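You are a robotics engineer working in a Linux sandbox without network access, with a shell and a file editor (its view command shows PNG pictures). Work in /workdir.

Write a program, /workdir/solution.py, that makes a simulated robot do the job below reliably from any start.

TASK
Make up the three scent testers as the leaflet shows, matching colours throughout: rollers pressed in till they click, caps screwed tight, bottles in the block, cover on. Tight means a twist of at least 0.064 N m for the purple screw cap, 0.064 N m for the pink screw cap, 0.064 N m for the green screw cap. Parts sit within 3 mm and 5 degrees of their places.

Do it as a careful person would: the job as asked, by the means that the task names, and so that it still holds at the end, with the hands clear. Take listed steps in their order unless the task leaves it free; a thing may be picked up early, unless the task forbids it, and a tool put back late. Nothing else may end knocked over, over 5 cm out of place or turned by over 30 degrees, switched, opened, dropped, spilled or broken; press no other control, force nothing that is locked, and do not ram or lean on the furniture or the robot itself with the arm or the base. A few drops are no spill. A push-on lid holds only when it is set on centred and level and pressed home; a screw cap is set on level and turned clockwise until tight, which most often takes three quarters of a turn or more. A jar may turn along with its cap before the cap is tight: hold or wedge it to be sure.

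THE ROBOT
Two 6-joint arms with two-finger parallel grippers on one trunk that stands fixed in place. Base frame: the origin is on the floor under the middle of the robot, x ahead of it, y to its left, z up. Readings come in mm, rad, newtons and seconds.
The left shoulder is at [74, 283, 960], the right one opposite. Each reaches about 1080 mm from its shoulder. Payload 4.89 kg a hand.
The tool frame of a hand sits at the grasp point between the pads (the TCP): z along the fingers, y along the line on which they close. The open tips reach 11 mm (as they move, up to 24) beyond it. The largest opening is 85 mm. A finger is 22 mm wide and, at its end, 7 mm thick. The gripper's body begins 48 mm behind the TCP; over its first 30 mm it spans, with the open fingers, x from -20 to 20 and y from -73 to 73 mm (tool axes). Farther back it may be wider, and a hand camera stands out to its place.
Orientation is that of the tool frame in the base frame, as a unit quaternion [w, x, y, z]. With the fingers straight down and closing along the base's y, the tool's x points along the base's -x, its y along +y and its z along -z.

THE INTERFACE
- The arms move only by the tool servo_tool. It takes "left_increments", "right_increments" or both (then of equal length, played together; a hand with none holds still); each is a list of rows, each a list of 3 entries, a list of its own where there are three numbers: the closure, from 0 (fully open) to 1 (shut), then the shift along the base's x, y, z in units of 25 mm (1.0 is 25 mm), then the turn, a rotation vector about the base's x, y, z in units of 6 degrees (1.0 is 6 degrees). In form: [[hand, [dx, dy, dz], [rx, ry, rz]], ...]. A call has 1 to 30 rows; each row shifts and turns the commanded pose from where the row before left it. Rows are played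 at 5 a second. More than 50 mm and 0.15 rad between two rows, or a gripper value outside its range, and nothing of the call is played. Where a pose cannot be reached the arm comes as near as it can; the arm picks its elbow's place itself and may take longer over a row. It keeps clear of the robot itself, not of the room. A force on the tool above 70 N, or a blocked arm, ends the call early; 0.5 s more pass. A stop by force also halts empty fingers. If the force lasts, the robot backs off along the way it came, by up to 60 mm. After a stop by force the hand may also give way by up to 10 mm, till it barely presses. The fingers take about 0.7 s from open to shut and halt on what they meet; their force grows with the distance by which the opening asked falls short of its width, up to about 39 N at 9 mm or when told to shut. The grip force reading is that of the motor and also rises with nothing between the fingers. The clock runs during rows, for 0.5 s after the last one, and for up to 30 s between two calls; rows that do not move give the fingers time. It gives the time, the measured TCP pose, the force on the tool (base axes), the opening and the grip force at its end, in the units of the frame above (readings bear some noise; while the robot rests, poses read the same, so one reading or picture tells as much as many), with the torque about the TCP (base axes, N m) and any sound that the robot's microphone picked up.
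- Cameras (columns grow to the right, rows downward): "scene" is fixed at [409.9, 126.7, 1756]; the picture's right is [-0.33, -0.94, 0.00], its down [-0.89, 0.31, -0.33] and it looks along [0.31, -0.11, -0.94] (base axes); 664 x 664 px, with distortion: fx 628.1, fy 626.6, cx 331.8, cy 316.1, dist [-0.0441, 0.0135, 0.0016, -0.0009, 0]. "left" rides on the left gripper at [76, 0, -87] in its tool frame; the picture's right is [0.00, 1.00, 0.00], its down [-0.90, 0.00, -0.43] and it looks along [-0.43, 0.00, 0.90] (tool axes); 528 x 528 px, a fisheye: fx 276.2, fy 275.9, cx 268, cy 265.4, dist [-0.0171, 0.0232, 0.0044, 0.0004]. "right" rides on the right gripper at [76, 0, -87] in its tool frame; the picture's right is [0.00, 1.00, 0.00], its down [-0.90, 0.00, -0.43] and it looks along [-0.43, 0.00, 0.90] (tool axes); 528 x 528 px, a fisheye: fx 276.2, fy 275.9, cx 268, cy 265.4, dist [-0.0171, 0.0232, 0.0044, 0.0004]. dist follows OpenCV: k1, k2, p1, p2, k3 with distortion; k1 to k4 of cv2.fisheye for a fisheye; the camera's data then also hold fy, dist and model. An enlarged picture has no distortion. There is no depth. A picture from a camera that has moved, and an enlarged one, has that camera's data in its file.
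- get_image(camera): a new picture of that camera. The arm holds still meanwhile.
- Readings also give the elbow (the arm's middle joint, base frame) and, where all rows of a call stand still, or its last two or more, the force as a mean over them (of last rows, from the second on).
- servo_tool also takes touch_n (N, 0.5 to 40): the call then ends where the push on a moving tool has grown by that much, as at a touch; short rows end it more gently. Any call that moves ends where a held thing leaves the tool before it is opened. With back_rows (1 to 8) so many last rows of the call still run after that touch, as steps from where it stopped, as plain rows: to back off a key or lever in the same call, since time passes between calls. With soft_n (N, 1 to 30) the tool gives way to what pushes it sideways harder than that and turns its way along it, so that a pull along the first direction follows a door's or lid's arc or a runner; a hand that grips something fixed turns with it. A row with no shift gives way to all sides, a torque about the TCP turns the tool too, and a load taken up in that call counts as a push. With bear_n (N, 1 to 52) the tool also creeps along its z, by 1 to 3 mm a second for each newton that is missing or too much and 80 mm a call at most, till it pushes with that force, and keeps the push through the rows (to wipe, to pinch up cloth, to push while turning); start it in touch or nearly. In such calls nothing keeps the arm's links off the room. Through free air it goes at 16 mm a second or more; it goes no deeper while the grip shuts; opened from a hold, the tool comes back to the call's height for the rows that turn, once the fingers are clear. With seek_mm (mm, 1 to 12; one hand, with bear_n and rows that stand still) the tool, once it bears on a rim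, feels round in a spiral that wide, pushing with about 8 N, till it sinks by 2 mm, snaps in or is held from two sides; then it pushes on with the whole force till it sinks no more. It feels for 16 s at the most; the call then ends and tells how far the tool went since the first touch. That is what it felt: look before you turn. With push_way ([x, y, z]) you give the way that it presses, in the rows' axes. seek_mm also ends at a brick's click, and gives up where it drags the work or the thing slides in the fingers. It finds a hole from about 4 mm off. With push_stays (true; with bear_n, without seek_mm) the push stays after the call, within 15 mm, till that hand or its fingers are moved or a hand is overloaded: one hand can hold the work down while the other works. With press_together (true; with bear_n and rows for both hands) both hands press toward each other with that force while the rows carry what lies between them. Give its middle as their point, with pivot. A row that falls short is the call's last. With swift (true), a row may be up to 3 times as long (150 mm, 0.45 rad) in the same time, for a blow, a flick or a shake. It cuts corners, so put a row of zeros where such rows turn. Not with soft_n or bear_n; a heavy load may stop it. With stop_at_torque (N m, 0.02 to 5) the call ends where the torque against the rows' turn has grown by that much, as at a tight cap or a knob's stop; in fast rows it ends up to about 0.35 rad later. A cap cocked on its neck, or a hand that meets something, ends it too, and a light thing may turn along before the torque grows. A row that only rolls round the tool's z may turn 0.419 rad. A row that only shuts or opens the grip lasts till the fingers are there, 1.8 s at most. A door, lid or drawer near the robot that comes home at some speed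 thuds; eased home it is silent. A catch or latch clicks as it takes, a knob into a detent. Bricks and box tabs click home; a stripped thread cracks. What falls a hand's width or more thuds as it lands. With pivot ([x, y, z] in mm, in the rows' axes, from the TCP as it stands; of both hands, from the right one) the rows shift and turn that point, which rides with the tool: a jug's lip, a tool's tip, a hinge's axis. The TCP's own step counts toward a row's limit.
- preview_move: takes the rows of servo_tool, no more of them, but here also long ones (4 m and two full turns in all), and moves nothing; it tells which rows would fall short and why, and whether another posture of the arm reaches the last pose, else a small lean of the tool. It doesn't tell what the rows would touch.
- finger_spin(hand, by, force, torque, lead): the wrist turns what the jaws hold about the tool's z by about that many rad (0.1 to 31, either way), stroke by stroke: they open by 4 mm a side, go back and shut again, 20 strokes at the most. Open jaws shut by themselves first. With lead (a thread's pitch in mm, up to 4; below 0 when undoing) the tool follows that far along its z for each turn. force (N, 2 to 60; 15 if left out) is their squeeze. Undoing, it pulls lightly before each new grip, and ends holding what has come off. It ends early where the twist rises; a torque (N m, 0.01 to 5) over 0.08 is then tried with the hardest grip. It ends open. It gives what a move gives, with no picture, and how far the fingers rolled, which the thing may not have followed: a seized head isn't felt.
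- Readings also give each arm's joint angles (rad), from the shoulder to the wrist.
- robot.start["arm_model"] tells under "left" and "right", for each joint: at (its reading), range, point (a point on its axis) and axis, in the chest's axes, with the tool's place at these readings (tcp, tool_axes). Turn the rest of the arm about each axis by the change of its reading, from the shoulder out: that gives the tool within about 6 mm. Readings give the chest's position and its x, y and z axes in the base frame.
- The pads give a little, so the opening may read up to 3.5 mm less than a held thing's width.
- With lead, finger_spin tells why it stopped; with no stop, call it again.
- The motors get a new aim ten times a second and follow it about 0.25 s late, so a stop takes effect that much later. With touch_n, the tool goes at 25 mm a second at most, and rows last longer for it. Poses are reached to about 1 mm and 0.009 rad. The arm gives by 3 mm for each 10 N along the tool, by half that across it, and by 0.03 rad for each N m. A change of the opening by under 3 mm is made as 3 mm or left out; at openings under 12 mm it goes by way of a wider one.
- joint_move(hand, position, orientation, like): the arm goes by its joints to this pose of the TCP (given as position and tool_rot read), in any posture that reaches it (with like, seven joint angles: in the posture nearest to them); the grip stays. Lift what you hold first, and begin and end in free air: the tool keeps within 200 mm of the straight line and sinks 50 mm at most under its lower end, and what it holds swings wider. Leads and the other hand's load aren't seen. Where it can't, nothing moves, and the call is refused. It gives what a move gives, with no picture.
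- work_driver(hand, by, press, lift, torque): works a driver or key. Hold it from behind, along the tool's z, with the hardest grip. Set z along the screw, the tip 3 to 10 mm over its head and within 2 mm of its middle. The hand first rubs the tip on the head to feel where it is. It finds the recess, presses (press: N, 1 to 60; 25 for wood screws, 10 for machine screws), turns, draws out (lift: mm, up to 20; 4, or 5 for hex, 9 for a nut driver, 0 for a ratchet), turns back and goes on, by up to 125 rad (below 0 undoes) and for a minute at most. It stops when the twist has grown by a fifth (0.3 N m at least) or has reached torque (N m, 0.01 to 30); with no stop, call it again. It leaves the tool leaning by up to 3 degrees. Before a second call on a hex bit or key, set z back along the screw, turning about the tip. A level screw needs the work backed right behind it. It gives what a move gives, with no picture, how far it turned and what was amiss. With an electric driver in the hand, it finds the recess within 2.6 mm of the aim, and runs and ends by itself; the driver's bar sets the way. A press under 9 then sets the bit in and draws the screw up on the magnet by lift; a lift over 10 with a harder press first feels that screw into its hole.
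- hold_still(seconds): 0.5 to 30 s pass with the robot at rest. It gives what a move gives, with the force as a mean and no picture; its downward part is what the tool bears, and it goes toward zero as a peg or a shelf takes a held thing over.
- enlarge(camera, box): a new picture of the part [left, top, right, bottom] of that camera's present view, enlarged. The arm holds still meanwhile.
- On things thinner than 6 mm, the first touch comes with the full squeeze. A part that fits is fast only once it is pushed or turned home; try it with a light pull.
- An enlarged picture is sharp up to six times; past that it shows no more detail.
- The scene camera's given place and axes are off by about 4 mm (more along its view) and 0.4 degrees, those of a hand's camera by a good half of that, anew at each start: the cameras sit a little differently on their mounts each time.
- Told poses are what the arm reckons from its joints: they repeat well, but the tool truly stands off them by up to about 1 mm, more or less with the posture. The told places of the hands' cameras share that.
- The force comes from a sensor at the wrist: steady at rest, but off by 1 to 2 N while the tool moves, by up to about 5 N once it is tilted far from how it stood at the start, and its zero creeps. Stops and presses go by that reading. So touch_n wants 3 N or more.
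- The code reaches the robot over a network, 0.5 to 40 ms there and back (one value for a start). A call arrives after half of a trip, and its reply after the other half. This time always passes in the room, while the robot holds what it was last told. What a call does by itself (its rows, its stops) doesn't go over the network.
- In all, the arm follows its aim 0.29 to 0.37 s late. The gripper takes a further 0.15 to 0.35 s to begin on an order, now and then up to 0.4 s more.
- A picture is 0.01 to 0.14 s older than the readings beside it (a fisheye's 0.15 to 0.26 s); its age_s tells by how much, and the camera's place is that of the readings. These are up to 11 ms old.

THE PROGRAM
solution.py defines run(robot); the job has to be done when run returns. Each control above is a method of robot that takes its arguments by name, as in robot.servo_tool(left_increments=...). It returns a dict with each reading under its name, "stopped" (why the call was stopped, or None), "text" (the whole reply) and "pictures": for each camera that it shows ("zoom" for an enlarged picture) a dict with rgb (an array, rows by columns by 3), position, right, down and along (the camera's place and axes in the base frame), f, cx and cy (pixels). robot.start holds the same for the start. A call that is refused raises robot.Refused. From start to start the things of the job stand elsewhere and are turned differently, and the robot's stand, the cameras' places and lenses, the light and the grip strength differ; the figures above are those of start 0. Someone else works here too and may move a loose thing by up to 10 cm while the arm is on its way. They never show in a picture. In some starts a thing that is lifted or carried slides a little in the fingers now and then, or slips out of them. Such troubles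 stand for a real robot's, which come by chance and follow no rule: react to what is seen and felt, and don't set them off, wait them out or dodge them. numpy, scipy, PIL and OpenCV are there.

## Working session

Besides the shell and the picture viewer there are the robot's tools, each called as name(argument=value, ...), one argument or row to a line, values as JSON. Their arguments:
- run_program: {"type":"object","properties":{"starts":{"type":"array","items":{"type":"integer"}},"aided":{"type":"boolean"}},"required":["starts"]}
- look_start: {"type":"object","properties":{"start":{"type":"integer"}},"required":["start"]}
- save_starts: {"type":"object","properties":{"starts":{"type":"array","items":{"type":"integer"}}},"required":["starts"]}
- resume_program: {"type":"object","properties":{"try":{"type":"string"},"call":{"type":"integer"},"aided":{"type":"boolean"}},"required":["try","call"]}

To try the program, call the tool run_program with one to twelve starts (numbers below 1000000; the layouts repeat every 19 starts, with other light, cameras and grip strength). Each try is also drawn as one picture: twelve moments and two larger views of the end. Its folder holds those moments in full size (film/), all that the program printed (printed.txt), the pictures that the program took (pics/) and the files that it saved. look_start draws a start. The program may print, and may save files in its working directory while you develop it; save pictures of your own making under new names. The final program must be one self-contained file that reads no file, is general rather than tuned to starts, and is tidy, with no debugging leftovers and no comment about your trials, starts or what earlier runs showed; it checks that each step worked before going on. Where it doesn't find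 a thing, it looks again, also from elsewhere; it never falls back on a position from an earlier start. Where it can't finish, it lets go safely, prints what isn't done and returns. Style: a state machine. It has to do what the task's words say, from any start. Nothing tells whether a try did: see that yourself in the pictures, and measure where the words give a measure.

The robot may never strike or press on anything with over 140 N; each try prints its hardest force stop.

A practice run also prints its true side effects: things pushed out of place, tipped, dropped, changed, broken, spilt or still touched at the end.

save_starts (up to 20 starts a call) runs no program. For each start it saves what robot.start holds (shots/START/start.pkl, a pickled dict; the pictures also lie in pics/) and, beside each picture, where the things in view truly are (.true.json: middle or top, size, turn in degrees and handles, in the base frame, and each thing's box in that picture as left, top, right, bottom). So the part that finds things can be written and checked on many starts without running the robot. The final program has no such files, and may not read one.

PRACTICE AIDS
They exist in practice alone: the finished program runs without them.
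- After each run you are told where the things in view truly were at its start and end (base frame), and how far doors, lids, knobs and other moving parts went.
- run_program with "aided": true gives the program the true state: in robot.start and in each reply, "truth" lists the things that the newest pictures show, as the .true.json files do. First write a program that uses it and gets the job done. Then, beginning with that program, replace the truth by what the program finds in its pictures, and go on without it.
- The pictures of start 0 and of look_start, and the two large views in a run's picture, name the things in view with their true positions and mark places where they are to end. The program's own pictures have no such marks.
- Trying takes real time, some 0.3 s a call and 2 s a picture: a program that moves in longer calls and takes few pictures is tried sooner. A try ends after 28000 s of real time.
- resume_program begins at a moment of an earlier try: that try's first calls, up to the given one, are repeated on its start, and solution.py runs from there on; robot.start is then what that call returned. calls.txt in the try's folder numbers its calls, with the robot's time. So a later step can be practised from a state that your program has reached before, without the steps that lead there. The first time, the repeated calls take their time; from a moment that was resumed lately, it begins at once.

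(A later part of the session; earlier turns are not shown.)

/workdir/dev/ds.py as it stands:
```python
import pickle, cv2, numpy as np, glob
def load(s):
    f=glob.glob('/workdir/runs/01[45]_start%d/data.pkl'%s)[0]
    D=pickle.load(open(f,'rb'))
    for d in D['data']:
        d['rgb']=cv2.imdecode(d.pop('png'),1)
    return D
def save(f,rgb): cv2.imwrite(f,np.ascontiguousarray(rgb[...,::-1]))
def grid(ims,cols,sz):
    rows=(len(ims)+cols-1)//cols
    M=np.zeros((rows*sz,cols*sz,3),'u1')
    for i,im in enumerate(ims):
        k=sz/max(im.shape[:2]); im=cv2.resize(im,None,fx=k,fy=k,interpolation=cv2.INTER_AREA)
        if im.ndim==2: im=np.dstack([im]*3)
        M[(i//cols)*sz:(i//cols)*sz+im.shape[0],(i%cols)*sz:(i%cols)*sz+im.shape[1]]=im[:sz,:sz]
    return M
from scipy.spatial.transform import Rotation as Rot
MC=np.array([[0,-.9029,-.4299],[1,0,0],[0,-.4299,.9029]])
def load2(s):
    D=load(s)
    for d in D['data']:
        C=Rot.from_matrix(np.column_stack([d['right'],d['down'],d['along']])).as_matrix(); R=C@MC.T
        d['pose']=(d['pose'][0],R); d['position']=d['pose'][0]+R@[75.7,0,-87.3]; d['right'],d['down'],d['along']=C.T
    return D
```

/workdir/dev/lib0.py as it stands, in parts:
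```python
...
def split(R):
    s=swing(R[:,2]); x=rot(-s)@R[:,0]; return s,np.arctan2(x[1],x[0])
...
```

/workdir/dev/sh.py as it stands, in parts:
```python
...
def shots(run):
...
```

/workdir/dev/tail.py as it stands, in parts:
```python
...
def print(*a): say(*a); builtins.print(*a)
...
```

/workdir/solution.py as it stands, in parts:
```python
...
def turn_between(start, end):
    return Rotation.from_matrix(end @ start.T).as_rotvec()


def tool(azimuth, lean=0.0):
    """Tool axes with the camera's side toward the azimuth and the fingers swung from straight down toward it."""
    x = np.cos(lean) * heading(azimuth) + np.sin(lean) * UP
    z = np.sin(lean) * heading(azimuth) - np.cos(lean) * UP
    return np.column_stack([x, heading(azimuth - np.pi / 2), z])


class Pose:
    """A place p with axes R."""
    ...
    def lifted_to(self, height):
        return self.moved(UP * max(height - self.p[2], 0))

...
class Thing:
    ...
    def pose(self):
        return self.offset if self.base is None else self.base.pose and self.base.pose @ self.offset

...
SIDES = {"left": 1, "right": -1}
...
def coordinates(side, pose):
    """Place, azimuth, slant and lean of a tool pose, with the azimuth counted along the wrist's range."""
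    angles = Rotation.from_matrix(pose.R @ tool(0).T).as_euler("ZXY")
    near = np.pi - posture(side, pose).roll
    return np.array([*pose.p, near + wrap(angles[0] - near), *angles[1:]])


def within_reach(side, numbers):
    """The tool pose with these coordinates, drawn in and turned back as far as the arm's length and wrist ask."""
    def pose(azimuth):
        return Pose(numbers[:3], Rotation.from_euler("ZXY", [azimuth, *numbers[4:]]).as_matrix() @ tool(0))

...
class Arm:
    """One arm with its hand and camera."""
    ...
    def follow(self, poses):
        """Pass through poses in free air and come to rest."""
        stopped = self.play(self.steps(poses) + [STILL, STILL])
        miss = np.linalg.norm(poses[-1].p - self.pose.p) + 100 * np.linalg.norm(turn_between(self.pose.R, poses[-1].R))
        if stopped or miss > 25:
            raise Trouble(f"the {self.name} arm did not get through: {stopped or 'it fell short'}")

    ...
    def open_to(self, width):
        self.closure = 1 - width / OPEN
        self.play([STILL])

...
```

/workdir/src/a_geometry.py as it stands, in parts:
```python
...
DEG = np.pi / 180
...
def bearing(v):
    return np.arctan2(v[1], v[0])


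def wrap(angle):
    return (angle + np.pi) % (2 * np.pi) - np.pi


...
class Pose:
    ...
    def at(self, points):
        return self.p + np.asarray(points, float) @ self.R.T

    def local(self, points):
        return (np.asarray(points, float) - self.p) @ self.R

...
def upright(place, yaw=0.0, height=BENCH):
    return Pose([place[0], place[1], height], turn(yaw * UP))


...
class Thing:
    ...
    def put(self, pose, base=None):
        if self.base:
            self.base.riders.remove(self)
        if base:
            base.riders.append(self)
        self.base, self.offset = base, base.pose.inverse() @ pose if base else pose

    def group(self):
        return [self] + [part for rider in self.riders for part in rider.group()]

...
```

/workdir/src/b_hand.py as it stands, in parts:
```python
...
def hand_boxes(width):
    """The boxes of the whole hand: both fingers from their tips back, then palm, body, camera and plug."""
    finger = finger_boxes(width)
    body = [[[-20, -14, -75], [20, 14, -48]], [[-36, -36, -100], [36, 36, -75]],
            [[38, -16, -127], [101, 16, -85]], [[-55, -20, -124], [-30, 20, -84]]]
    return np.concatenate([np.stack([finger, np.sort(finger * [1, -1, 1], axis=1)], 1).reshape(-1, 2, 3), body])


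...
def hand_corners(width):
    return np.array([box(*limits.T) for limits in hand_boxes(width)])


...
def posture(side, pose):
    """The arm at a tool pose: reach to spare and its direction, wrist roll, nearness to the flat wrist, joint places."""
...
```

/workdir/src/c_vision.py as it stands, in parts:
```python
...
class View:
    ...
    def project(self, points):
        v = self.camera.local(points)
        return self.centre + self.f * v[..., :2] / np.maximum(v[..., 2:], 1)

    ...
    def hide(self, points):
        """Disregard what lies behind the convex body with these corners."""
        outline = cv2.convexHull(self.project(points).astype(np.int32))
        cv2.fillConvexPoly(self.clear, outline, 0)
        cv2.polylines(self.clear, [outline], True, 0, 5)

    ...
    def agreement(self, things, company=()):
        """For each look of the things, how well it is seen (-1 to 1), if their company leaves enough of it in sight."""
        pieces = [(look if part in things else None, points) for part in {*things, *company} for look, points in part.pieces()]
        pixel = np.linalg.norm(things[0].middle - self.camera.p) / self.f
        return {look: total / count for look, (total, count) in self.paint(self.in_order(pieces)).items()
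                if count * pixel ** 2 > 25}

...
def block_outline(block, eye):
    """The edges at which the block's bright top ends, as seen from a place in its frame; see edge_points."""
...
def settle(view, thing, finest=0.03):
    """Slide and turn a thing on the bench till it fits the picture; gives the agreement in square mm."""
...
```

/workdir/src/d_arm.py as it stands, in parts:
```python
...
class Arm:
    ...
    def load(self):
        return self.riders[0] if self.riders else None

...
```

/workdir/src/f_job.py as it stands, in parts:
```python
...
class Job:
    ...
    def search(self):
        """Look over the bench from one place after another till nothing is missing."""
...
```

```bash
cd /workdir && grep -h -B3 -A1 "robot's body" runs/019_start*/log.txt | cut -c1-330 | head -60
```

```text
 195 #131   grasp 14.4 [ 0.   0.6 -0.6]
 196 #133   lifted err [ 0.1 -0.4  0.5] 75 tilt 94 tool [ 0.5 -0.1  0.3] w 14.4
 203 #135   block [703.3 -80. ] -74.2 z 0.1 err [ 0.3 -0.   0.1] -0 1.00 145
 205 #136    !! ["left hand out of reach, approached as far as the arm can: row 6 (row 6: the arm would meet the robot's body; short by 20.0 mm and 0.0 rad)"] [675.5, -108.8, 859.9] [-0.1, 0.3, 1.4]
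 205 #137   held err [-0.4 -0.3  0.6] 0 tilt 1 tool [-0.5  0.1  0.6] w 14.4
 206 #138    !! ["left hand out of reach, approached as far as the arm can: row 1 (row 1: the arm would meet the robot's body; short by 5.0 mm and 0.0 rad)"] [675.3, -109.2, 859.9] [-0.2, 0.3, 1.4]
 206 #139    !! ["left hand out of reach, approached as far as the arm can: row 2 (row 2: the arm would meet the robot's body; short by 3.0 mm and 0.0 rad)"] [675.3, -109.2, 859.9] [-0.2, 0.2, 1.3]
 213 #141   lowered [-13.9 -14.7  26.9] F [-0.3  0.2  1.6]
--
 139 #101   hover pink roller err [ 0.1 -0.1  0.2] -2 tilt 94 {'pi': 0.91, 'pa': 0.8} 
 146 #106   grasp 14.8 [ 0.2 -0.1 -0.5]
 147 #108   lifted err [ 0.9 -0.2  0.6] -1 tilt 94 tool [0.9 0.6 0.4] w 14.8
 153 #109    !! ["right hand out of reach, approached as far as the arm can: row 29 (row 29: the arm would meet the robot's body; short by 18.0 mm and 0.122 rad)"] [645.0, 139.8, 854.1] [0.1, 3.3, 3.1]
 154 #110   block [752.   75.6] -99.2 z -0.3 err [ 0.   0.6 -0.3] -0 1.00 203
 154 #110 Trouble: the right arm did not get through: it fell short
 165 #115 searched; missing []
 165 #116   lifted err [ 0.3 -0.2 -0.3] 179 tilt 78 tool [ 0.3  0.2 -0.3] w 14.8
 172 #117    !! ["right hand out of reach, approached as far as the arm can: row 30 (row 30: the arm would meet the robot's body; short by 17.0 mm and 0.122 rad)"] [646.0, 140.7, 865.8] [0.5, 4.1, 2.8]
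 173 #118   block [751.9  75. ] -99.1 z 0.2 err [-0.1 -0.   0.2] -0 0.99 220
 173 #118 Trouble: the right arm did not get through: it fell short
 183 #123 searched; missing []
 183 #124   lifted err [ 0.3 -0.5  0.6] -179 tilt 78 tool [0.3 0.5 0.6] w 14.8
 190 #125    !! ["right hand out of reach, approached as far as the arm can: row 30 (row 30: the arm would meet the robot's body; short by 17.0 mm and 0.122 rad)"] [645.2, 139.7, 866.2] [0.4, 3.7, 2.4]
 191 #126   block [751.7  74.5] -99.1 z 0.3 err [-0.3 -0.5  0.3] -0 1.00 219
 191 #126 Trouble: the right arm did not get through: it fell short
 202 #131 searched; missing []
 202 #132   lifted err [-0.   0.1 -0. ] 180 tilt 78 tool [-0.  -0.1 -0. ] w 14.8
 208 #133    !! ["right hand out of reach, approached as far as the arm can: row 29 (row 29: the arm would meet the robot's body; short by 3.0 mm and 0.017 rad)"] [646.7, 139.8, 864.8] [1.0, 3.4, 3.0]
 210 #134   block [752.3  75.1] -99.3 z -0.1 err [ 0.3  0.1 -0.1] -0 1.00 219
 210 #134 Trouble: the right arm did not get through: it fell short
 220 #139 searched; missing []
 220 #140   lifted err [ 0.4 -0.1  0.9] -180 tilt 78 tool [0.4 0.1 0.9] w 14.8
 226 #141    !! ["right hand out of reach, approached as far as the arm can: row 29 (row 29: the arm would meet the robot's body; short by 3.0 mm and 0.017 rad)"] [646.3, 140.3, 866.2] [0.6, 3.6, 2.6]
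 228 #142   block [752.1  74.8] -99.1 z 0.3 err [ 0.1 -0.3  0.3] -0 0.99 219
 228 #142 Trouble: the right arm did not get through: it fell short
 238 #147 searched; missing []
 238 #148   lifted err [ 0.1 -0.6  0.6] -180 tilt 78 tool [0.1 0.6 0.6] w 14.8
 245 #149    !! ["right hand out of reach, approached as far as the arm can: row 30 (row 30: the arm would meet the robot's body; short by 17.0 mm and 0.122 rad)"] [644.1, 141.3, 864.9] [0.4, 3.4, 2.3]
 246 #150   block [751.8  74.9] -99.1 z 0.1 err [-0.2 -0.1  0.1] -0 0.99 220
 246 #150 Trouble: the right arm did not get through: it fell short
 248 #151    !! ["right hand out of reach, approached as far as the arm can: row 4 (row 4: the arm would meet the robot's body; short by 4.0 mm and 0.0 rad)"] [644.1, 141.2, 876.4] [0.7, 3.6, 2.1]
 255 #155 searched; missing []
 255 #156   lifted err [ 0.  -1.   0.5] 178 tilt 78 tool [0.  1.  0.5] w 14.3
 262 #157    !! ["right hand out of reach, approached as far as the arm can: row 30 (row 30: the arm would meet the robot's body; short by 17.0 mm and 0.122 rad)"] [647.6, 141.2, 865.3] [0.6, 3.8, 2.6]
 264 #158   block [752.2  74.7] -99.3 z -0.1 err [ 0.2 -0.3 -0.1] -0 0.99 220
--
 779 #493   grasp 22.4 [ 0.5 -0.2 -0.2]
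 780 #495   lifted err [-0.2 -1.1  0.9] 90 tilt 90 tool [1.4 0.2 0.5] w 22.4
 785 #497   block [855.2  63.2] 80.0 z 0.9 err [-11.8   2.2   0.9] -0 0.78 129
 787 #498    !! ["left hand out of reach, approached as far as the arm can: row 5 (row 5: the arm would meet the robot's body; short by 5.0 mm and 0.0 rad)"] [810.5, -2.1, 885.0] [-1.1, -1.7, 1.4]
 787 #498 Trouble: the left arm did not get through: it fell short
 796 #502 searched; missing []
 796 #502        rack err [-4.4  0.3  0.5] 0 tilt 0
 796 #503   lifted err [1.  0.2 0. ] 85 tilt 73 tool [ 1.  -0.2  0. ] w 22.4
 802 #504    !! ["left hand out of reach, approached as far as the arm can: row 28 (row 28: the arm would meet the robot's body; short by 7.0 mm and 0.087 rad)"] [746.6, -13.5, 880.4] [-0.7, -1.5, 0.9]
 803 #506   block [866.7  61.5] 79.8 z 0.2 err [-0.2  0.5  0.2] -0 1.00 141
 804 #507    !! ["left hand out of reach, approached as far as the arm can: row 3 (row 3: the arm would meet the robot's body; short by 24.0 mm and 0.017 rad)"] [748.6, -12.8, 885.7] [-1.2, -0.8, 0.9]
 804 #507 Trouble: the left arm did not get through: it fell short
```

```bash
cd /workdir && cat > /tmp/q.py <<'E'
import sys; sys.path.insert(0,'/workdir/dev')
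from sh import *
for run,calls,side in (('019_start2',(135,137),1),('019_start3',(110,118),-1),('019_start6',(497,506),1),('019_start5',(134,164,193,226),-1)):
    for v in shots(run):
        if v.call in calls:
            P=posture(side,v.hand); z=v.hand.R[:,2]
            print(run,v.call,v.hand.p,'az %.0f'%(bearing(z)/DEG),'zz %.2f'%z[2],'out %.0f'%(bearing(P.out)/DEG),'slack %.0f roll %.2f flat %.2f'%(P.slack,P.roll,P.flat)); print('    ',P.joints.astype(int).tolist())
E
python3 /tmp/q.py; sed -n 134,138p runs/019_start2/calls.txt | cut -c1-300; python3 - <<'E'
import pickle
s=pickle.load(open('/workdir/shots/0/start.pkl','rb')); print(s['arm_model']['left'])
E
```

```text
019_start2 135 [ 606.2 -181.5  856.3] az 46 zz -0.21 out -55 slack 33 roll 0.84 flat 0.96
     [[521, -269, 882], [431, -361, 910], [391, -280, 981], [507, -212, 972], [292, 91, 1096]]
019_start2 137 [ 675.5 -108.8  859.9] az 46 zz -0.21 out -48 slack 82 roll 1.27 flat 0.98
     [[590, -196, 886], [500, -289, 913], [437, -197, 944], [546, -117, 939], [318, 133, 1137]]
019_start3 110 [645.3 139.6 854.1] az -35 zz -0.35 out 50 slack 117 roll -1.79 flat 0.94
     [[549, 207, 897], [448, 279, 943], [388, 184, 915], [500, 110, 918], [301, -129, 1155]]
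019_start3 118 [646.3 140.5 865.6] az -35 zz -0.34 out 50 slack 117 roll -1.81 flat 0.94
     [[549, 207, 908], [448, 278, 954], [388, 184, 922], [500, 109, 926], [299, -131, 1160]]
019_start6 497 [737.7 -30.2 875.9] az 56 zz -0.31 out -40 slack 68 roll 1.24 flat 0.94
     [[671, -128, 914], [601, -232, 955], [525, -150, 987], [623, -57, 982], [351, 173, 1146]]
019_start6 506 [746.7 -13.2 880.3] az 48 zz -0.38 out -39 slack 113 roll 1.73 flat 0.92
     [[669, -98, 928], [587, -188, 978], [507, -107, 955], [602, -12, 957], [347, 191, 1174]]
019_start5 134 [718.  -14.7 853. ] az 116 zz -0.21 out 4 slack 79 roll 0.47 flat 0.91
     [[772, -124, 878], [830, -239, 906], [767, -230, 1003], [785, -363, 990], [433, -391, 1161]]
019_start5 164 [699.  -49.1 852.5] az 125 zz -0.21 out 3 slack 61 roll 0.33 flat 0.83
     [[768, -149, 878], [842, -255, 906], [791, -245, 1009], [804, -379, 995], [442, -398, 1144]]
019_start5 193 [676.4 -82.6 854.3] az 133 zz -0.21 out 2 slack 55 roll 0.24 flat 0.74
     [[759, -172, 880], [846, -267, 907], [800, -258, 1013], [810, -392, 999], [444, -405, 1140]]
019_start5 226 [700.7 -12.  868.3] az -124 zz -0.31 out 30 slack -128 roll -0.15 flat 0.42
     [[766, 87, 906], [835, 191, 947], [793, 160, 1051], [865, 46, 1036], [426, -207, 994]]
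134 202.6 s servo_tool
135 202.6 s enlarge
136 204.6 s servo_tool
137 204.6 s enlarge
138 205.5 s servo_tool
{'at': [-0.10123, 0.17558, 0.0, 1.71391, 1.88949, 1.57097, -0.10123], 'range': [[-2.96706, 2.96706], [-1.65806, 1.95477], [0.0, 0.0], [0.03491, 2.86234], [-1.15192, 4.76475], [-2.96706, 2.96706], [-3.05433, 3.05433]], 'point': [[60.0, 420.0, 0.0], [73.9, 282.7, 0.0], [73.9, 282.7, 0.0], [134.6, 420.5, 418.5], [504.9, 458.2, 295.6], [517.8, 331.8, 295.6], [617.3, 341.9, 195.6]], 'axis': [[0.0, 0.0, -1.0], [-0.101, 0.9949, 0.0], [0.0, 0.0, 0.0], [-0.101, 0.9949, 0.0], [0.101, -0.9949, 0.0], [0.9949, 0.101, 0.0], [0.0, -0.0001, 1.0]], 'slides': [False, False, False, False, False, False, False], 'tcp': [617.3, 341.9, 53.6], 'tool_axes': [[-1.0, 0.0001, 0.0], [0.0001, 1.0, 0.0001], [0.0, 0.0001, -1.0]]}
```

```bash
cd /workdir && cp solution.py /tmp/solution_019.py && cat src/[a-e]_*.py > solution.py && cat >> solution.py <<'E'

import pickle
def run(robot):
    rng=np.random.default_rng(1); arms=[Arm(robot,n) for n in SIDES]; out=[]
    for a in arms: a.follow([a.pose.lifted_to(1050)]); a.follow([a.home])
    for a in arms:
        for width in (22,):
            a.open_to(width); n=0
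            while n<170:
                goal=Pose([rng.uniform(560,900),a.side*rng.uniform(-250,450),rng.uniform(760,1000)],tool(rng.uniform(0,7),rng.choice([1,1,1,-1])*rng.uniform(30,100)*DEG))
                P=posture(a.side,goal)
                if P.slack<0 or abs(P.roll)>3 or P.flat>.985: continue
                z=goal.R[:,2]; inward=a.side*(P.out[0]*z[1]-P.out[1]*z[0])
                if inward<0.3 and rng.random()<.75: continue
                s,e=coordinates(a.side,a.pose),coordinates(a.side,goal); mid=e.copy(); mid[5]*=0.3; mid[:3]=(s[:3]+e[:3])/2
                poses=[within_reach(a.side,x) for x in [*np.linspace(s,mid,7)[1:],*np.linspace(mid,e,13)[1:]]]
                rows=[[a.closure,((q.p-p.p)/25).tolist(),(turn_between(p.R,q.R)/6/DEG).tolist()] for p,q in zip([a.pose,*poses],poses)]
                try: t=robot.preview_move(**{a.name+'_increments':rows})['text']
                except robot.Refused as r: t='REFUSED '+str(r)
                n+=1; out.append((a.side,width,[(p.p,p.R) for p in poses],t))
    pickle.dump(out,open('prev.pkl','wb'))
E
```

```text
(no output)
```

run_program(
  starts=[2],
)

```text
start 2: the program ran to its end; ended at 25 s after 346 calls; force stops 0; side effects: none; picture: runs/020_start2/film.png
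truly, at the start (base frame, mm): tester block middle [705.0, -81.0, 765.0], turned -74.0 degrees; purple tester bottle middle [855.0, -53.0, 779.0], turned 41.0 degrees; pink tester bottle middle [844.0, -167.0, 779.0], turned 92.0 degrees; green tester bottle middle [767.0, 156.0, 779.0], turned 41.0 degrees; clear cover middle [835.0, 223.0, 789.0], turned -94.0 degrees; purple roller middle [697.0, -345.0, 757.0], turned -171.0 degrees; purple screw cap middle [738.0, -277.0, 761.0], turned -156.0 degrees; pink roller middle [805.0, -5.0, 757.0], turned -6.0 degrees; pink screw cap middle [743.0, -392.0, 761.0], turned 111.0 degrees; green roller middle [799.0, -187.0, 757.0], turned -9.0 degrees; green screw cap middle [855.0, -404.0, 761.0], turned -95.0 degrees; roller rack middle [850.0, -290.0, 756.0], turned -90.0 degrees
truly, at the end (base frame, mm): tester block middle [705.0, -81.0, 765.0], turned -74.0 degrees; purple tester bottle middle [855.0, -53.0, 779.0], turned 41.0 degrees; pink tester bottle middle [844.0, -167.0, 779.0], turned 92.0 degrees; green tester bottle middle [767.0, 156.0, 779.0], turned 41.0 degrees; clear cover middle [835.0, 223.0, 789.0], turned -94.0 degrees; purple roller middle [697.0, -345.0, 757.0], turned -171.0 degrees; purple screw cap middle [738.0, -277.0, 761.0], turned -156.0 degrees; pink roller middle [805.0, -5.0, 757.0], turned -6.0 degrees; pink screw cap middle [743.0, -392.0, 761.0], turned 111.0 degrees; green roller middle [799.0, -187.0, 757.0], turned -9.0 degrees; green screw cap middle [855.0, -404.0, 761.0], turned -95.0 degrees
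```

```bash
cd /workdir && cat > /tmp/q.py <<'E'
import sys; sys.path.insert(0,'/workdir/dev')
from sh import *
import re
D=pickle.load(open('/workdir/runs/020_start2/prev.pkl','rb'))
c=Counter(re.sub(r'[\d.]+','#',t)[:150] for *_,t in D)
for k,n in c.most_common(8): print(n,k)
print([t for *_,t in D if 'body' in t][0])
E
python3 /tmp/q.py
```

```text
325 every row is in reach
3 right hand would fall short: row #, #, # (row #: the arm would meet the robot's body; short by # mm and # rad; another posture of the arm reaches the 
2 left hand would fall short: row # (row #: the arm would meet the robot's body; short by # mm and # rad; no clear posture reaches the last pose from he
2 left hand would fall short: row #, #, # (row #: the arm would meet the robot's body; short by # mm and # rad; another posture of the arm reaches the l
2 right hand would fall short: row #, # (row #: the arm would meet the robot's body; short by # mm and # rad; no clear posture reaches the last pose fro
1 left hand would fall short: row #, # (row #: the arm can't take that pose from this posture; short by # mm and # rad; another posture of the arm reach
1 right hand would fall short: row #, #, #, #, #, #, #, #, #, #, #, #, # (row #: joint # at its end (# is at the shoulder); short by # mm and # rad; ano
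1 right hand would fall short: row #, #, #, #, #, #, #, #, #, #, #, # (row #: joint # at its end (# is at the shoulder); short by # mm and # rad; no cle
left hand would fall short: row 18 (row 18: the arm would meet the robot's body; short by 24.0 mm and 0.07 rad; no clear posture reaches the last pose from here; it does with the tool turned by [-0.052, -0.07, -0.244] rad about the base axes)
```

```bash
cd /workdir && cat > /tmp/q.py <<'E'
import sys; sys.path.insert(0,'/workdir/dev')
from sh import *
import re
D=pickle.load(open('/workdir/runs/020_start2/prev.pkl','rb'))
def feats(side,pose):
    P=posture(side,pose); J=P.joints
    arm=pose.local(np.vstack([np.linspace(J[2],J[3],5)[2:],np.linspace(J[3],J[4],20)]))
    b=hand_boxes(22); out=np.linalg.norm(np.maximum(np.maximum(b[:,0]-arm[:,None],arm[:,None]-b[:,1]),0),axis=2)
    z=pose.R[:,2]
    return out[3:,10].min(), out[:3,10].min(), out[:,:10].min(), side*(P.out[0]*z[1]-P.out[1]*z[0]), P.roll, P.slack
ok=[];bad=[]
for side,w,poses,t in D:
    rows=[int(x) for x in re.findall(r'\d+',t.split('(')[0])] if 'short' in t else []
    first=rows[0]-1 if rows else 99
    for i,p in enumerate(poses):
        f=feats(side,Pose(*p))
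        if i<first: ok.append(f)
        elif i==first: print(np.array(f).round(2).tolist(),np.array(feats(side,Pose(*poses[i-1]))).round(2).tolist(),t[t.index('(')+7:][:70])
ok=np.array(ok); np.set_printoptions(precision=2)
print(ok[ok[:,0].argsort()[:14]])
for run,calls,side in (('019_start2',(137,),1),('019_start3',(110,118),-1),('019_start6',(506,),1)):
    for v in shots(run):
        if v.call in calls: print(np.array(feats(side,v.hand)))
E
python3 /tmp/q.py
```

```text
[84.22, 84.22, 40.04, 0.95, 1.58, 39.07] [86.25, 86.25, 45.52, 0.93, 1.62, 66.73] : the arm would meet the robot's body; short by 24.0 mm and 0.07 rad; 
[92.17, 92.17, 33.61, 0.99, 1.69, 116.12] [124.16, 125.67, 51.02, 0.93, 2.61, 161.11] : the arm would meet the robot's body; short by 10.0 mm and 0.105 rad;
[1.91, 1.91, 67.78, 0.98, 0.39, 79.69] [112.87, 116.28, 39.94, 0.97, 2.37, 202.04] : the arm would meet the robot's body; short by 16.0 mm and 0.332 rad;
[244.11, 180.23, 217.48, -0.96, -0.13, -1.94] [279.52, 228.26, 216.61, -0.97, -2.58, 178.95] : the arm can't take that pose from this posture; short by 15.0 mm and
[86.0, 86.0, 37.9, 0.96, 1.62, 367.02] [88.12, 88.12, 42.9, 0.94, 1.67, 379.42] : the arm would meet the robot's body; short by 15.0 mm and 0.087 rad;
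[214.98, 192.38, 162.01, -0.0, 3.14, 250.3] [214.48, 191.63, 163.23, -0.03, -3.05, 291.27]  joint 6 at its end (1 is at the shoulder); short by 20.0 mm and 0.14 
[67.59, 67.59, 40.66, 0.99, -1.12, 102.46] [124.06, 124.06, 49.05, 0.94, -2.57, 169.21] : the arm would meet the robot's body; short by 10.0 mm and 0.175 rad;
[214.89, 192.56, 161.15, 0.02, 3.09, 263.91] [215.97, 193.63, 160.53, 0.07, 2.95, 300.75]  joint 6 at its end (1 is at the shoulder); short by 6.0 mm and 0.017 
[16.15, 16.15, 27.43, 0.96, -0.03, 251.49] [50.62, 46.34, 40.84, 0.96, 0.29, 302.39] : the arm would meet the robot's body; short by 15.0 mm and 0.087 rad;
[107.54, 104.53, 42.89, 0.94, 1.3, 217.61] [115.2, 110.2, 47.69, 0.91, 1.3, 234.34] : the arm would meet the robot's body; short by 11.0 mm and 0.052 rad;
[107.29, 107.29, 46.24, 0.93, -2.14, 94.74] [106.68, 106.68, 52.9, 0.89, -2.09, 122.82] : the arm would meet the robot's body; short by 6.0 mm and 0.017 rad; 
[94.67, 94.67, 42.94, 0.94, -1.84, 175.63] [94.69, 94.69, 47.09, 0.91, -1.81, 194.31] : the arm would meet the robot's body; short by 12.0 mm and 0.052 rad;
[98.34, 98.34, 46.17, 0.93, -1.92, 87.94] [98.95, 98.95, 50.54, 0.9, -1.9, 111.21] : the arm would meet the robot's body; short by 5.0 mm and 0.017 rad; 
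[37.29, 37.29, 54.6, 0.99, -0.75, 133.36] [117.66, 117.66, 41.7, 0.96, -2.41, 234.09] : the arm would meet the robot's body; short by 13.0 mm and 0.262 rad;
[215.01, 192.34, 162.22, -0.01, -3.13, 275.97] [214.88, 192.7, 160.65, 0.04, 3.05, 305.87]  joint 6 at its end (1 is at the shoulder); short by 32.0 mm and 0.087
[[  6.82   6.82  73.22   0.95   0.43 194.03]
 [  6.92   6.92  73.38   0.95   0.32 129.35]
 [  7.29   7.29  73.77   0.94   0.58 168.57]
 [  7.86   7.86  74.58   0.94  -0.28  66.5 ]
 [  7.97   7.97  74.53   0.95  -0.41 202.32]
 [  8.89   8.89  75.15   0.93  -0.62 228.09]
 [  9.03  21.77  66.82   0.95   0.03  86.79]
 [  9.12   9.12  76.03   0.93   0.33 172.03]
 [ 10.21  10.21  69.29   0.96   0.12 153.  ]
 [ 10.27  10.27  77.23   0.93  -0.5  102.66]
 [ 10.95  10.95  78.1    0.92   0.56 206.18]
 [ 11.67  11.67  78.92   0.91   0.66  28.56]
 [ 11.73  11.73  79.19   0.91   0.36  63.09]
 [ 11.81  21.15  73.39   0.92   0.16  29.44]]
[70.57 70.57 43.54  0.98  1.27 81.77]
[ 92.8   92.8   42.99   0.94  -1.79 116.58]
[ 93.52  93.52  43.15   0.94  -1.81 117.25]
[ 91.17  91.17  45.34   0.92   1.73 113.17]
```

```bash
cd /workdir && grep -h "  block \[" runs/019_start*/log.txt | awk '{print}' | python3 -c "
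import sys,re
for l in sys.stdin:
    m=re.search(r'err \[(.*?)\]',l)
    if m:
        e=[float(x) for x in m.group(1).split()]
        if abs(e[0])>2.2 or abs(e[1])>2.2: print(l.strip())
"; grep -c "  block \[" runs/019_start*/log.txt; python3 dev/sh.py 019_start5 "(224,266,308,412)" 2 600
```

```text
685 #419   block [702.  -74.2] -74.5 z -1.9 err [-2.   4.8 -1.9] -1 0.98 201
356 #224   block [692.7 -23.8] -123.5 z -0.4 err [ 5.7  9.2 -0.4] 0 0.92 115
412 #266   block [692.9 -23. ] -123.5 z -0.2 err [ 5.9 10.  -0.2] 0 0.96 114
469 #308   block [689.2 -29.2] -123.5 z -0.3 err [ 2.2  3.8 -0.3] 0 0.92 115
659 #412   block [694.2 -30.5] -123.5 z -1.0 err [ 5.2 -2.5 -1. ] 1 0.94 170
704 #432   block [694.2 -30.5] -123.5 z -1.0 err [-7.8  7.5 -1. ] 12 0.40 213
313 #212   block [867.1  68.7] 79.8 z -3.6 err [ 1.2  6.8 -3.6] -0 0.89 144
372 #256   block [867.1  68.1] 79.3 z -3.2 err [ 0.1  6.1 -3.2] -1 0.87 138
785 #497   block [855.2  63.2] 80.0 z 0.9 err [-11.8   2.2   0.9] -0 0.78 129
runs/019_start1/log.txt:1
runs/019_start2/log.txt:23
runs/019_start3/log.txt:10
runs/019_start4/log.txt:3
runs/019_start5/log.txt:20
runs/019_start6/log.txt:18
```

View /tmp/a.png

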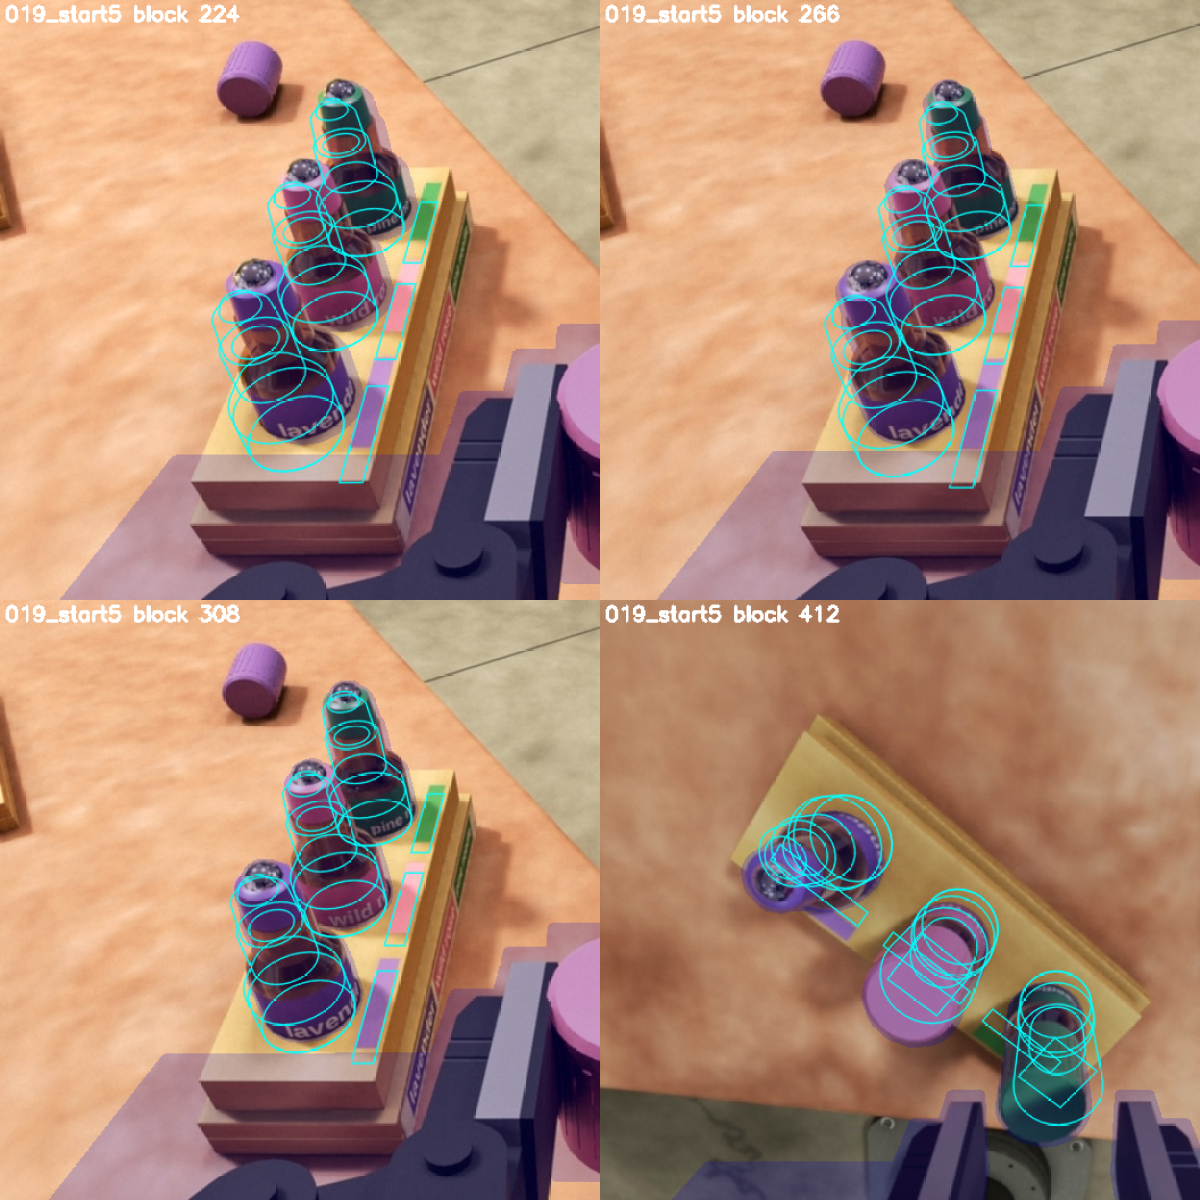

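```bash
cd /workdir && ls runs/01[678]*/shots.pkl; cat > dev/b1.py <<'E'
import sys; sys.path.insert(0,'/workdir/dev')
from sh import *
rng=np.random.default_rng(0)
for run in sys.argv[1:]:
  for v in shots(run):
    if v.tag!='block' or 'tester block' not in v.truth or any(t.kind=='cover' for t in v.things): continue
    b=v.things[0]; T=v.truth['tester block']; old=b.pose
    true=upright(T['centre'],bearing(old.R[:,0])+(wrap(T['yaw']*DEG-bearing(old.R[:,0]))+np.pi/2)%np.pi-np.pi/2)
    # undo the hiding of the riders
    v.clear[:]=1
    for c in hand_corners(round(v.width))[:9]: v.hide(v.hand.at(c))
    res=[]
    for k in range(2):
        b.put(upright(true.p+rng.normal(size=3)*4,bearing(true.R[:,0])+rng.normal()*0.04)); settle(v,b)
        res.append(np.append(true.local(b.pose.p)[:2],wrap(bearing(b.pose.R[:,0])-bearing(true.R[:,0]))/DEG))
    print(run[-1],v.call,len(v.things)-1,'edge',true.local(old.p),'colour',*res,{k[:2]:round(float(x),1) for k,x in v.agreement(b.group()).items()})
E
OMP_NUM_THREADS=1 python3 dev/b1.py 019_start{1,2,3,4,5,6}
```

```text
runs/016_start0/shots.pkl
runs/017_start0/shots.pkl
runs/017_start1/shots.pkl
runs/017_start11/shots.pkl
runs/018_start0/shots.pkl
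1 52 0 edge [-0.1  0.8  0.2] colour [ 0.4  1.  -0.4] [ 0.4  1.1 -0.4] {'gr': 0.9, 'pi': 0.7, 'pu': 0.6}
2 56 0 edge [ 0.1 -0.1 -0.2] colour [-0.   0.1 -0.4] [ 0.1  0.1 -0.6] {'pu': 0.8, 'pi': 0.7, 'gr': 0.9}
2 76 1 edge [ 0.1  0.5 -0. ] colour [0.1 0.5 0.2] [ 0.1  0.7 -0. ] {'gl': 0.4, 'pu': 0.6, 'pi': 0.7, 'gr': 0.9}
2 97 2 edge [-0.2  0.1 -0.5] colour [-0.6  0.2  0. ] [-0.4  0.2 -0.2] {'gl': 0.4, 'pi': 0.6, 'pu': 0.5, 'gr': 0.8}
2 135 3 edge [0.1 0.3 0.1] colour [-0.8  1.6  0.1] [-1.3  2.   0.6] {'gl': 0.3, 'gr': 0.7, 'pi': 0.7, 'pu': 0.6}
2 179 3 edge [ 1.   0.1 -1. ] colour [ 0.9  0.1 -0.1] [ 0.8  0.1 -0.3] {'gl': 0.4, 'pu': 0.5, 'pi': 0.6, 'gr': 0.6}
2 190 4 edge [0.7 0.1 0.3] colour [ 0.6  0.7 -0.4] [ 0.7  0.7 -0.4] {'pi': 0.8, 'gl': 0.4, 'gr': 0.8, 'pu': 0.7}
2 209 4 edge [ 0.7  0.6 -0.1] colour [ 4.   1.9 -0. ] [ 3.4  1.5 -0.3] {'gl': 0.3, 'pu': 0.6, 'pi': 0.6, 'gr': 0.6}
2 221 5 edge [ 1.6  1.2 -1.6] colour [ 0.6  0.8 -0.4] [ 0.7  0.8 -0.5] {'pu': 0.7, 'pi': 0.7, 'gl': 0.4, 'gr': 0.7}
2 240 5 edge [-1.5  0.4 -1.9] colour [-0.8  0.5 -0.4] [-0.5  0.4 -0.2] {'gl': 0.3, 'gr': 0.8, 'pi': 0.8, 'pu': 0.7}
2 278 6 edge [0.3 0.3 0.3] colour [-0.4  0.9 -0.2] [-0.4  0.9 -0.2] {'gr': 0.8, 'pi': 0.8, 'gl': 0.4, 'pu': 0.7}
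2 296 6 edge [ 0.1  0.5 -0.2] colour [ 1.6  0.8 -0.3] [ 1.8  1.  -0.3] {'pu': 0.6, 'gl': 0.3, 'pi': 0.6, 'gr': 0.7}
2 315 7 edge [-0.  -0.  -0.8] colour [-0.6 -0.5 -0.2] [-0.6 -0.6 -0.2] {'gr': 0.7, 'pi': 0.9, 'gl': 0.3, 'pu': 0.7}
2 335 7 edge [ 0.6  0.1 -1. ] colour [ 0.3  0.1 -0.2] [ 0.4  0.1 -0.2] {'pu': 0.5, 'pi': 0.7, 'gl': 0.3, 'gr': 0.5}
2 364 4 edge [ 0.4  0.2 -0.6] colour [ 0.6  0.3 -0.6] [ 0.6  0.3 -0.5] {'pu': 0.5, 'gl': 0.3, 'gr': 0.6, 'pi': 0.7}
2 388 7 edge [ 0.3 -0.3 -0.1] colour [ 3.4  0.4 -0.8] [ 2.2  0.1 -0.5] {'pu': 0.6, 'gl': 0.3, 'pi': 0.9, 'gr': 0.6}
2 399 8 edge [ 0.2 -0.3 -0.6] colour [ 0.3 -0.7 -0. ] [ 0.3 -0.7 -0.1] {'pi': 0.9, 'gr': 0.5, 'pu': 0.9, 'gl': 0.3}
2 419 8 edge [-5.2 -0.6 -1.9] colour [ 1.1 -0.5 -0.8] [ 1.  -0.4 -0.7] {'pu': 0.5, 'gl': 0.3, 'pi': 0.8, 'gr': 0.7}
2 450 5 edge [ 0.4 -0.6 -2.5] colour [ 1.2 -0.1 -0.6] [ 1.  -0.2 -0.3] {'pi': 0.7, 'gl': 0.4, 'gr': 0.6, 'pu': 0.7}
2 490 8 edge [ 0.3  0.3 -0.5] colour [-0.4 -0.1  0.5] [-0.4 -0.1  0.4] {'gr': 0.9, 'gl': 0.3, 'pi': 0.9, 'pu': 0.9}
2 501 9 edge [ 0.8  0.9 -0.5] colour [0.5 0.7 0.5] [0.4 0.9 0.7] {'gr': 0.7, 'gl': 0.3, 'pi': 0.9, 'pu': 0.9}
2 521 9 edge [ 0.6 -0.4 -0.5] colour [ 0.9 -0.2  0.4] [ 1.  -0.2  0.7] {'pi': 0.8, 'pu': 0.5, 'gr': 0.4, 'gl': 0.3}
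2 554 6 edge [ 1.5 -0.2 -2.8] colour [ 0.8 -0.5  0.4] [ 0.8 -0.3  0.2] {'pi': 0.7, 'pu': 0.6, 'gl': 0.1, 'gr': 0.9}
2 579 9 edge [-0.3 -0.1 -1.8] colour [ 0.1 -0.1  0.3] [ 0.3 -0.3  0.1] {'pu': 0.6, 'pi': 0.1, 'gl': -0.5, 'gr': -0.2}
3 51 0 edge [-0.9 -0.5 -0.1] colour [-0.6 -0.2 -0.3] [-0.7 -0.3  0. ] {'pu': 0.6, 'pi': 0.6, 'gr': 0.8}
3 70 1 edge [-1.7 -0.3 -1.1] colour [-1.5 -0.3  0.1] [-1.5 -0.3  0. ] {'gl': 0.4, 'pu': 0.5, 'gr': 0.8, 'pi': 0.7}
3 89 2 edge [-0.6 -0.1 -0.3] colour [-0.2  0.4 -0.2] [-0.2  0.3 -0.2] {'gl': 0.4, 'pu': 0.4, 'gr': 0.7, 'pi': 0.7}
3 110 3 edge [-0.6 -0.1 -0.3] colour [2.2 0.3 7. ] [8.  1.  1.6] {}
3 118 3 edge [ 0.  -0.1  0.2] colour [-5.1 -2.8 -0.3] [ 4.3 -1.2 -3.4] {}
3 126 3 edge [ 0.5 -0.3  0.3] colour [-7.   3.8 -2.7] [ 4.9 -6.4 -2.6] {}
3 134 3 edge [-0.2  0.3 -0.1] colour [ 0.6  5.3 -1.1] [-1.9  6.8  5.8] {}
3 142 3 edge [0.2 0.1 0.3] colour [ 5.  -0.5 -0.1] [3.  4.8 2. ] {}
3 150 3 edge [ 0.1 -0.2  0.1] colour [-0.2 -2.7  5.4] [ 2.2 -2.5 -0.8] {}
3 158 3 edge [ 0.3  0.2 -0.1] colour [-3.  -0.5 -0.4] [ 4.2 -5.1  2.4] {}
4 59 0 edge [-0.6 -0.7 -0.9] colour [-0.9 -0.5  0.4] [-0.6 -0.6  0.5] {'pu': 0.7, 'pi': 0.7, 'gr': 0.9}
4 108 0 edge [-0.7 -0.2 -1. ] colour [-0.8 -0.2  0.3] [ -4.2 -12.7  -0.9] {'pu': -1.0, 'pi': -0.6, 'gr': -1.0}
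4 129 1 edge [ 0.3  0.  -0.9] colour [-0.2  0.2 -0.6] [-0.4 -0.  -0. ] {'gl': 0.4, 'pu': 0.4, 'pi': 0.6, 'gr': 0.7}
5 51 0 edge [-0.3 -0.2 -0.5] colour [-0.4 -0.3  0.2] [-0.6 -0.3  0.1] {'pi': 0.5, 'gr': 0.7, 'pu': 0.5}
5 71 1 edge [ 0.2 -1.3 -1.5] colour [ 0.  -1.3  0.2] [-0.  -1.3  0.2] {'gl': 0.4, 'pi': 0.7, 'gr': 0.8, 'pu': 0.7}
5 91 2 edge [-0.4 -0.  -0.6] colour [-0.2  0.3  0.5] [-0.3 -0.   0.7] {'gl': 0.4, 'pi': 0.3, 'gr': 0.5, 'pu': 0.5}
5 132 3 edge [-1.2 -0.5 -0.5] colour [-2.2 -3.5 -0.3] [-2.2 -3.5 -0.3] {'gl': 0.3, 'gr': 0.7, 'pi': 0.7, 'pu': 0.6}
5 143 4 edge [-0.4  0.4 -1. ] colour [-0.3  0.7 -0.5] [-0.4  0.8 -0.6] {'pu': 0.1, 'gl': 0.4, 'pi': 0.3, 'gr': 0.5}
5 162 4 edge [-1.6 -0.6 -0.4] colour [-2.1 -3.3  0.2] [-2.  -3.3  0. ] {'gl': 0.3, 'gr': 0.8, 'pu': 0.6, 'pi': 0.6}
5 172 5 edge [-0.3 -1.8 -1.6] colour [-0.4 -1.8  0.3] [-0.5 -1.9  0.5] {'gl': 0.4, 'pi': 0.7, 'gr': 0.6, 'pu': 0.6}
5 191 5 edge [ 0.1 -0.8  0.3] colour [-1.8 -3.1 -0.1] [-2.1 -3.4 -0.3] {'gl': 0.3, 'pi': 0.7, 'gr': 0.8, 'pu': 0.6}
5 201 6 edge [-0.5 -2.  -1.8] colour [-0.6 -1.8  0.7] [-0.6 -1.8  0.6] {'gr': 0.5, 'gl': 0.4, 'pi': 0.7, 'pu': 0.6}
5 224 6 edge [-10.8  -0.4  -0.4] colour [1.7 0.4 0.3] [1.7 0.3 0.2] {'pu': 0.2, 'gl': 0.4, 'pi': 0.5, 'gr': 0.5}
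5 266 6 edge [-11.6  -0.7  -0.2] colour [2.1 0.1 0.2] [2.2 0.3 0.5] {'pu': 0.2, 'gl': 0.4, 'pi': 0.5, 'gr': 0.5}
5 308 6 edge [-4.4 -0.3 -0.3] colour [2.3 0.7 0.7] [2.4 0.7 0.6] {'pu': 0.1, 'gl': 0.4, 'pi': 0.5, 'gr': 0.5}
5 328 7 edge [-0.3  0.7 -0.2] colour [-0.2  0.2  0.7] [-0.3  0.1  0.9] {'pi': 0.8, 'gr': 0.4, 'pu': 0.4, 'gl': 0.3}
5 349 7 edge [-0.1 -0.6 -1.6] colour [ 0.1 -0.2  0.5] [ 0.2 -0.4  1. ] {'gr': 0.6, 'pi': 0.6, 'gl': 0.3, 'pu': 0.3}
5 379 4 edge [ 0.1 -1.5 -1.3] colour [ 0.4 -1.1  0.6] [ 0.6 -1.1  0.5] {'gr': 0.6, 'gl': 0.3, 'pu': 0.2, 'pi': 0.7}
5 401 7 edge [-0.2 -0.7  0.3] colour [-1.8 -1.1  0.5] [-1.6 -1.2  0.7] {'gr': 0.8, 'gl': 0.3, 'pi': 0.9, 'pu': 0.7}
5 412 8 edge [-0.9  5.7 -1. ] colour [-0.6 -1.1  0.2] [-0.6 -1.1  0.3] {'pi': 0.9, 'gr': 0.7, 'pu': 0.6, 'gl': 0.3}
5 432 8 edge [  0.2 -10.8  -1. ] colour [-0.5 -1.5  0.6] [-0.5 -1.5  0.6] {'gr': 0.6, 'gl': 0.3, 'pi': 0.7, 'pu': 0.6}
5 445 8 edge [ 0.2 -1.5 -1.2] colour [-0.2 -1.8  0.9] [-0.3 -1.7  0.6] {'gr': 0.7, 'pi': 0.7, 'gl': 0.3, 'pu': 0.6}
5 473 5 edge [-0.3 -1.7 -1.6] colour [-0.9 -1.8  0.3] [-0.8 -1.9  0.5] {'pi': 0.3, 'gl': 0.3, 'pu': 0.6, 'gr': 0.9}
6 42 0 edge [ 0.2  0.5 -0.1] colour [0.4 0.2 0.1] [ 0.2  0.3 -0.1] {'pi': 0.6, 'gr': 0.8, 'pu': 0.4}
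6 69 0 edge [ 0.3 -0.3 -0.2] colour [ 0.8  0.4 -1.1] [ 1.   0.8 -1.9] {'pu': 0.2, 'pi': 0.4, 'gr': 0.8}
6 90 1 edge [-0.2  0.1 -0.2] colour [-1.6 -0.6  0.7] [-2.1 -0.3  0.5] {'gl': 0.3, 'pu': -0.3, 'gr': 0.8, 'pi': 0.7}
6 110 2 edge [-0.  -0.5 -0.1] colour [ 0.  -0.8  0.8] [-0.1 -0.8  0.5] {'gl': 0.4, 'pi': 0.4, 'pu': 0.1, 'gr': 0.7}
6 132 3 edge [ 0.1 -0.   0.1] colour [-0.2 -3.8  0.5] [-0.1 -3.8  0.2] {'gl': 0.3, 'pi': 0.7, 'gr': 0.7, 'pu': 0.4}
6 144 4 edge [ 0.1 -0.1 -0. ] colour [ 0.1 -1.  -0. ] [-0.  -0.9 -0.1] {'pi': 0.6, 'gl': 0.4, 'gr': 0.6, 'pu': 0.2}
6 180 4 edge [-2.3 -0.3 -2.4] colour [-3.1  0.1 -0.4] [-2.5  0.1 -0.5] {'gl': 0.4, 'gr': 0.7, 'pi': 0.6, 'pu': 0.4}
6 191 5 edge [-0.1 -0.6 -0.1] colour [-0.6 -1.3 -0.1] [-0.6 -1.4 -0.1] {'gr': 0.7, 'pi': 0.6, 'gl': 0.4, 'pu': 0.0}
6 212 5 edge [ 6.8  0.  -3.6] colour [ 2.8 -0.4 -0.4] [ 2.4 -0.4 -0.2] {'gl': 0.3, 'pu': 0.7, 'pi': 0.7, 'gr': 0.7}
6 256 5 edge [ 6.   1.  -3.2] colour [ 2.5  0.3 -0.2] [ 2.6  0.3 -0.1] {'gl': 0.3, 'pu': 0.7, 'pi': 0.7, 'gr': 0.7}
6 299 5 edge [ 1.5  0.7 -0.5] colour [ 2.2  0.6 -0.4] [ 2.   0.6 -0.2] {'gl': 0.3, 'pu': 0.7, 'pi': 0.8, 'gr': 0.7}
6 312 6 edge [0.1 0.2 0.2] colour [ 0.4 -0.8  0.1] [ 0.4 -0.8  0. ] {'pu': 0.3, 'pi': 0.7, 'gl': 0.4, 'gr': 0.6}
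6 336 6 edge [0.4 0.6 0.5] colour [ 2.8 -0.8  0. ] [ 2.4 -0.8 -0.1] {'pu': 0.6, 'gl': 0.3, 'pi': 0.7, 'gr': 0.6}
6 347 7 edge [-0.2 -0.  -0.4] colour [-0.6  0.4 -0.2] [-0.6  0.4 -0.2] {'pi': 0.8, 'pu': 0.5, 'gl': 0.3, 'gr': 0.7}
6 367 7 edge [-0.4 -0.2 -0.1] colour [-1.  -1.   0.1] [-1.  -1.   0.1] {'gr': 0.6, 'pi': 0.6, 'gl': 0.4, 'pu': 0.2}
6 397 4 edge [-0.2 -0.  -0.1] colour [-0.7 -0.4 -0.1] [-1.1 -0.5  0.2] {'gr': 0.5, 'gl': 0.4, 'pu': 0.0, 'pi': 0.6}
6 497 7 edge [ 0.1 12.   0.9] colour [ 1.6 -0.6 -0.2] [ 1.6 -0.7 -0.3] {'pu': 0.6, 'gl': 0.2, 'pi': 0.9, 'gr': 0.6}
6 506 7 edge [0.5 0.3 0.2] colour [ 1.3 -1.   0.1] [ 1.4 -1.1 -0.2] {'pu': 0.6, 'gl': 0.3, 'pi': 0.9, 'gr': 0.7}
```

```bash
cd /workdir && cat > dev/b2.py <<'E'
import sys; sys.path.insert(0,'/workdir/dev')
from sh import *
out=[]
for run,calls in eval(sys.argv[1]).items():
  for v in shots(run):
    if v.call in calls and v.tag=='block':
        b=v.things[0]; im=v.rgb.copy()
        for p in v.project(b.pose.at(block_outline(b,b.pose.local(v.camera.p))[0])): cv2.circle(im,(int(p[0]*16),int(p[1]*16)),16,(0,255,255),-1,cv2.LINE_AA,4)
        cv2.putText(im,'%s %d'%(v.run,v.call),(4,18),0,.6,(255,255,255),2); out.append(im)
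save('/tmp/a.png',grid(out,int(sys.argv[2]),int(sys.argv[3])))
E
python3 dev/b2.py "{'019_start2':(221,450,554),'019_start3':(110,),'019_start5':(132,172),'019_start6':(132,212,497)}" 3 560
```

```text
(no output)
```

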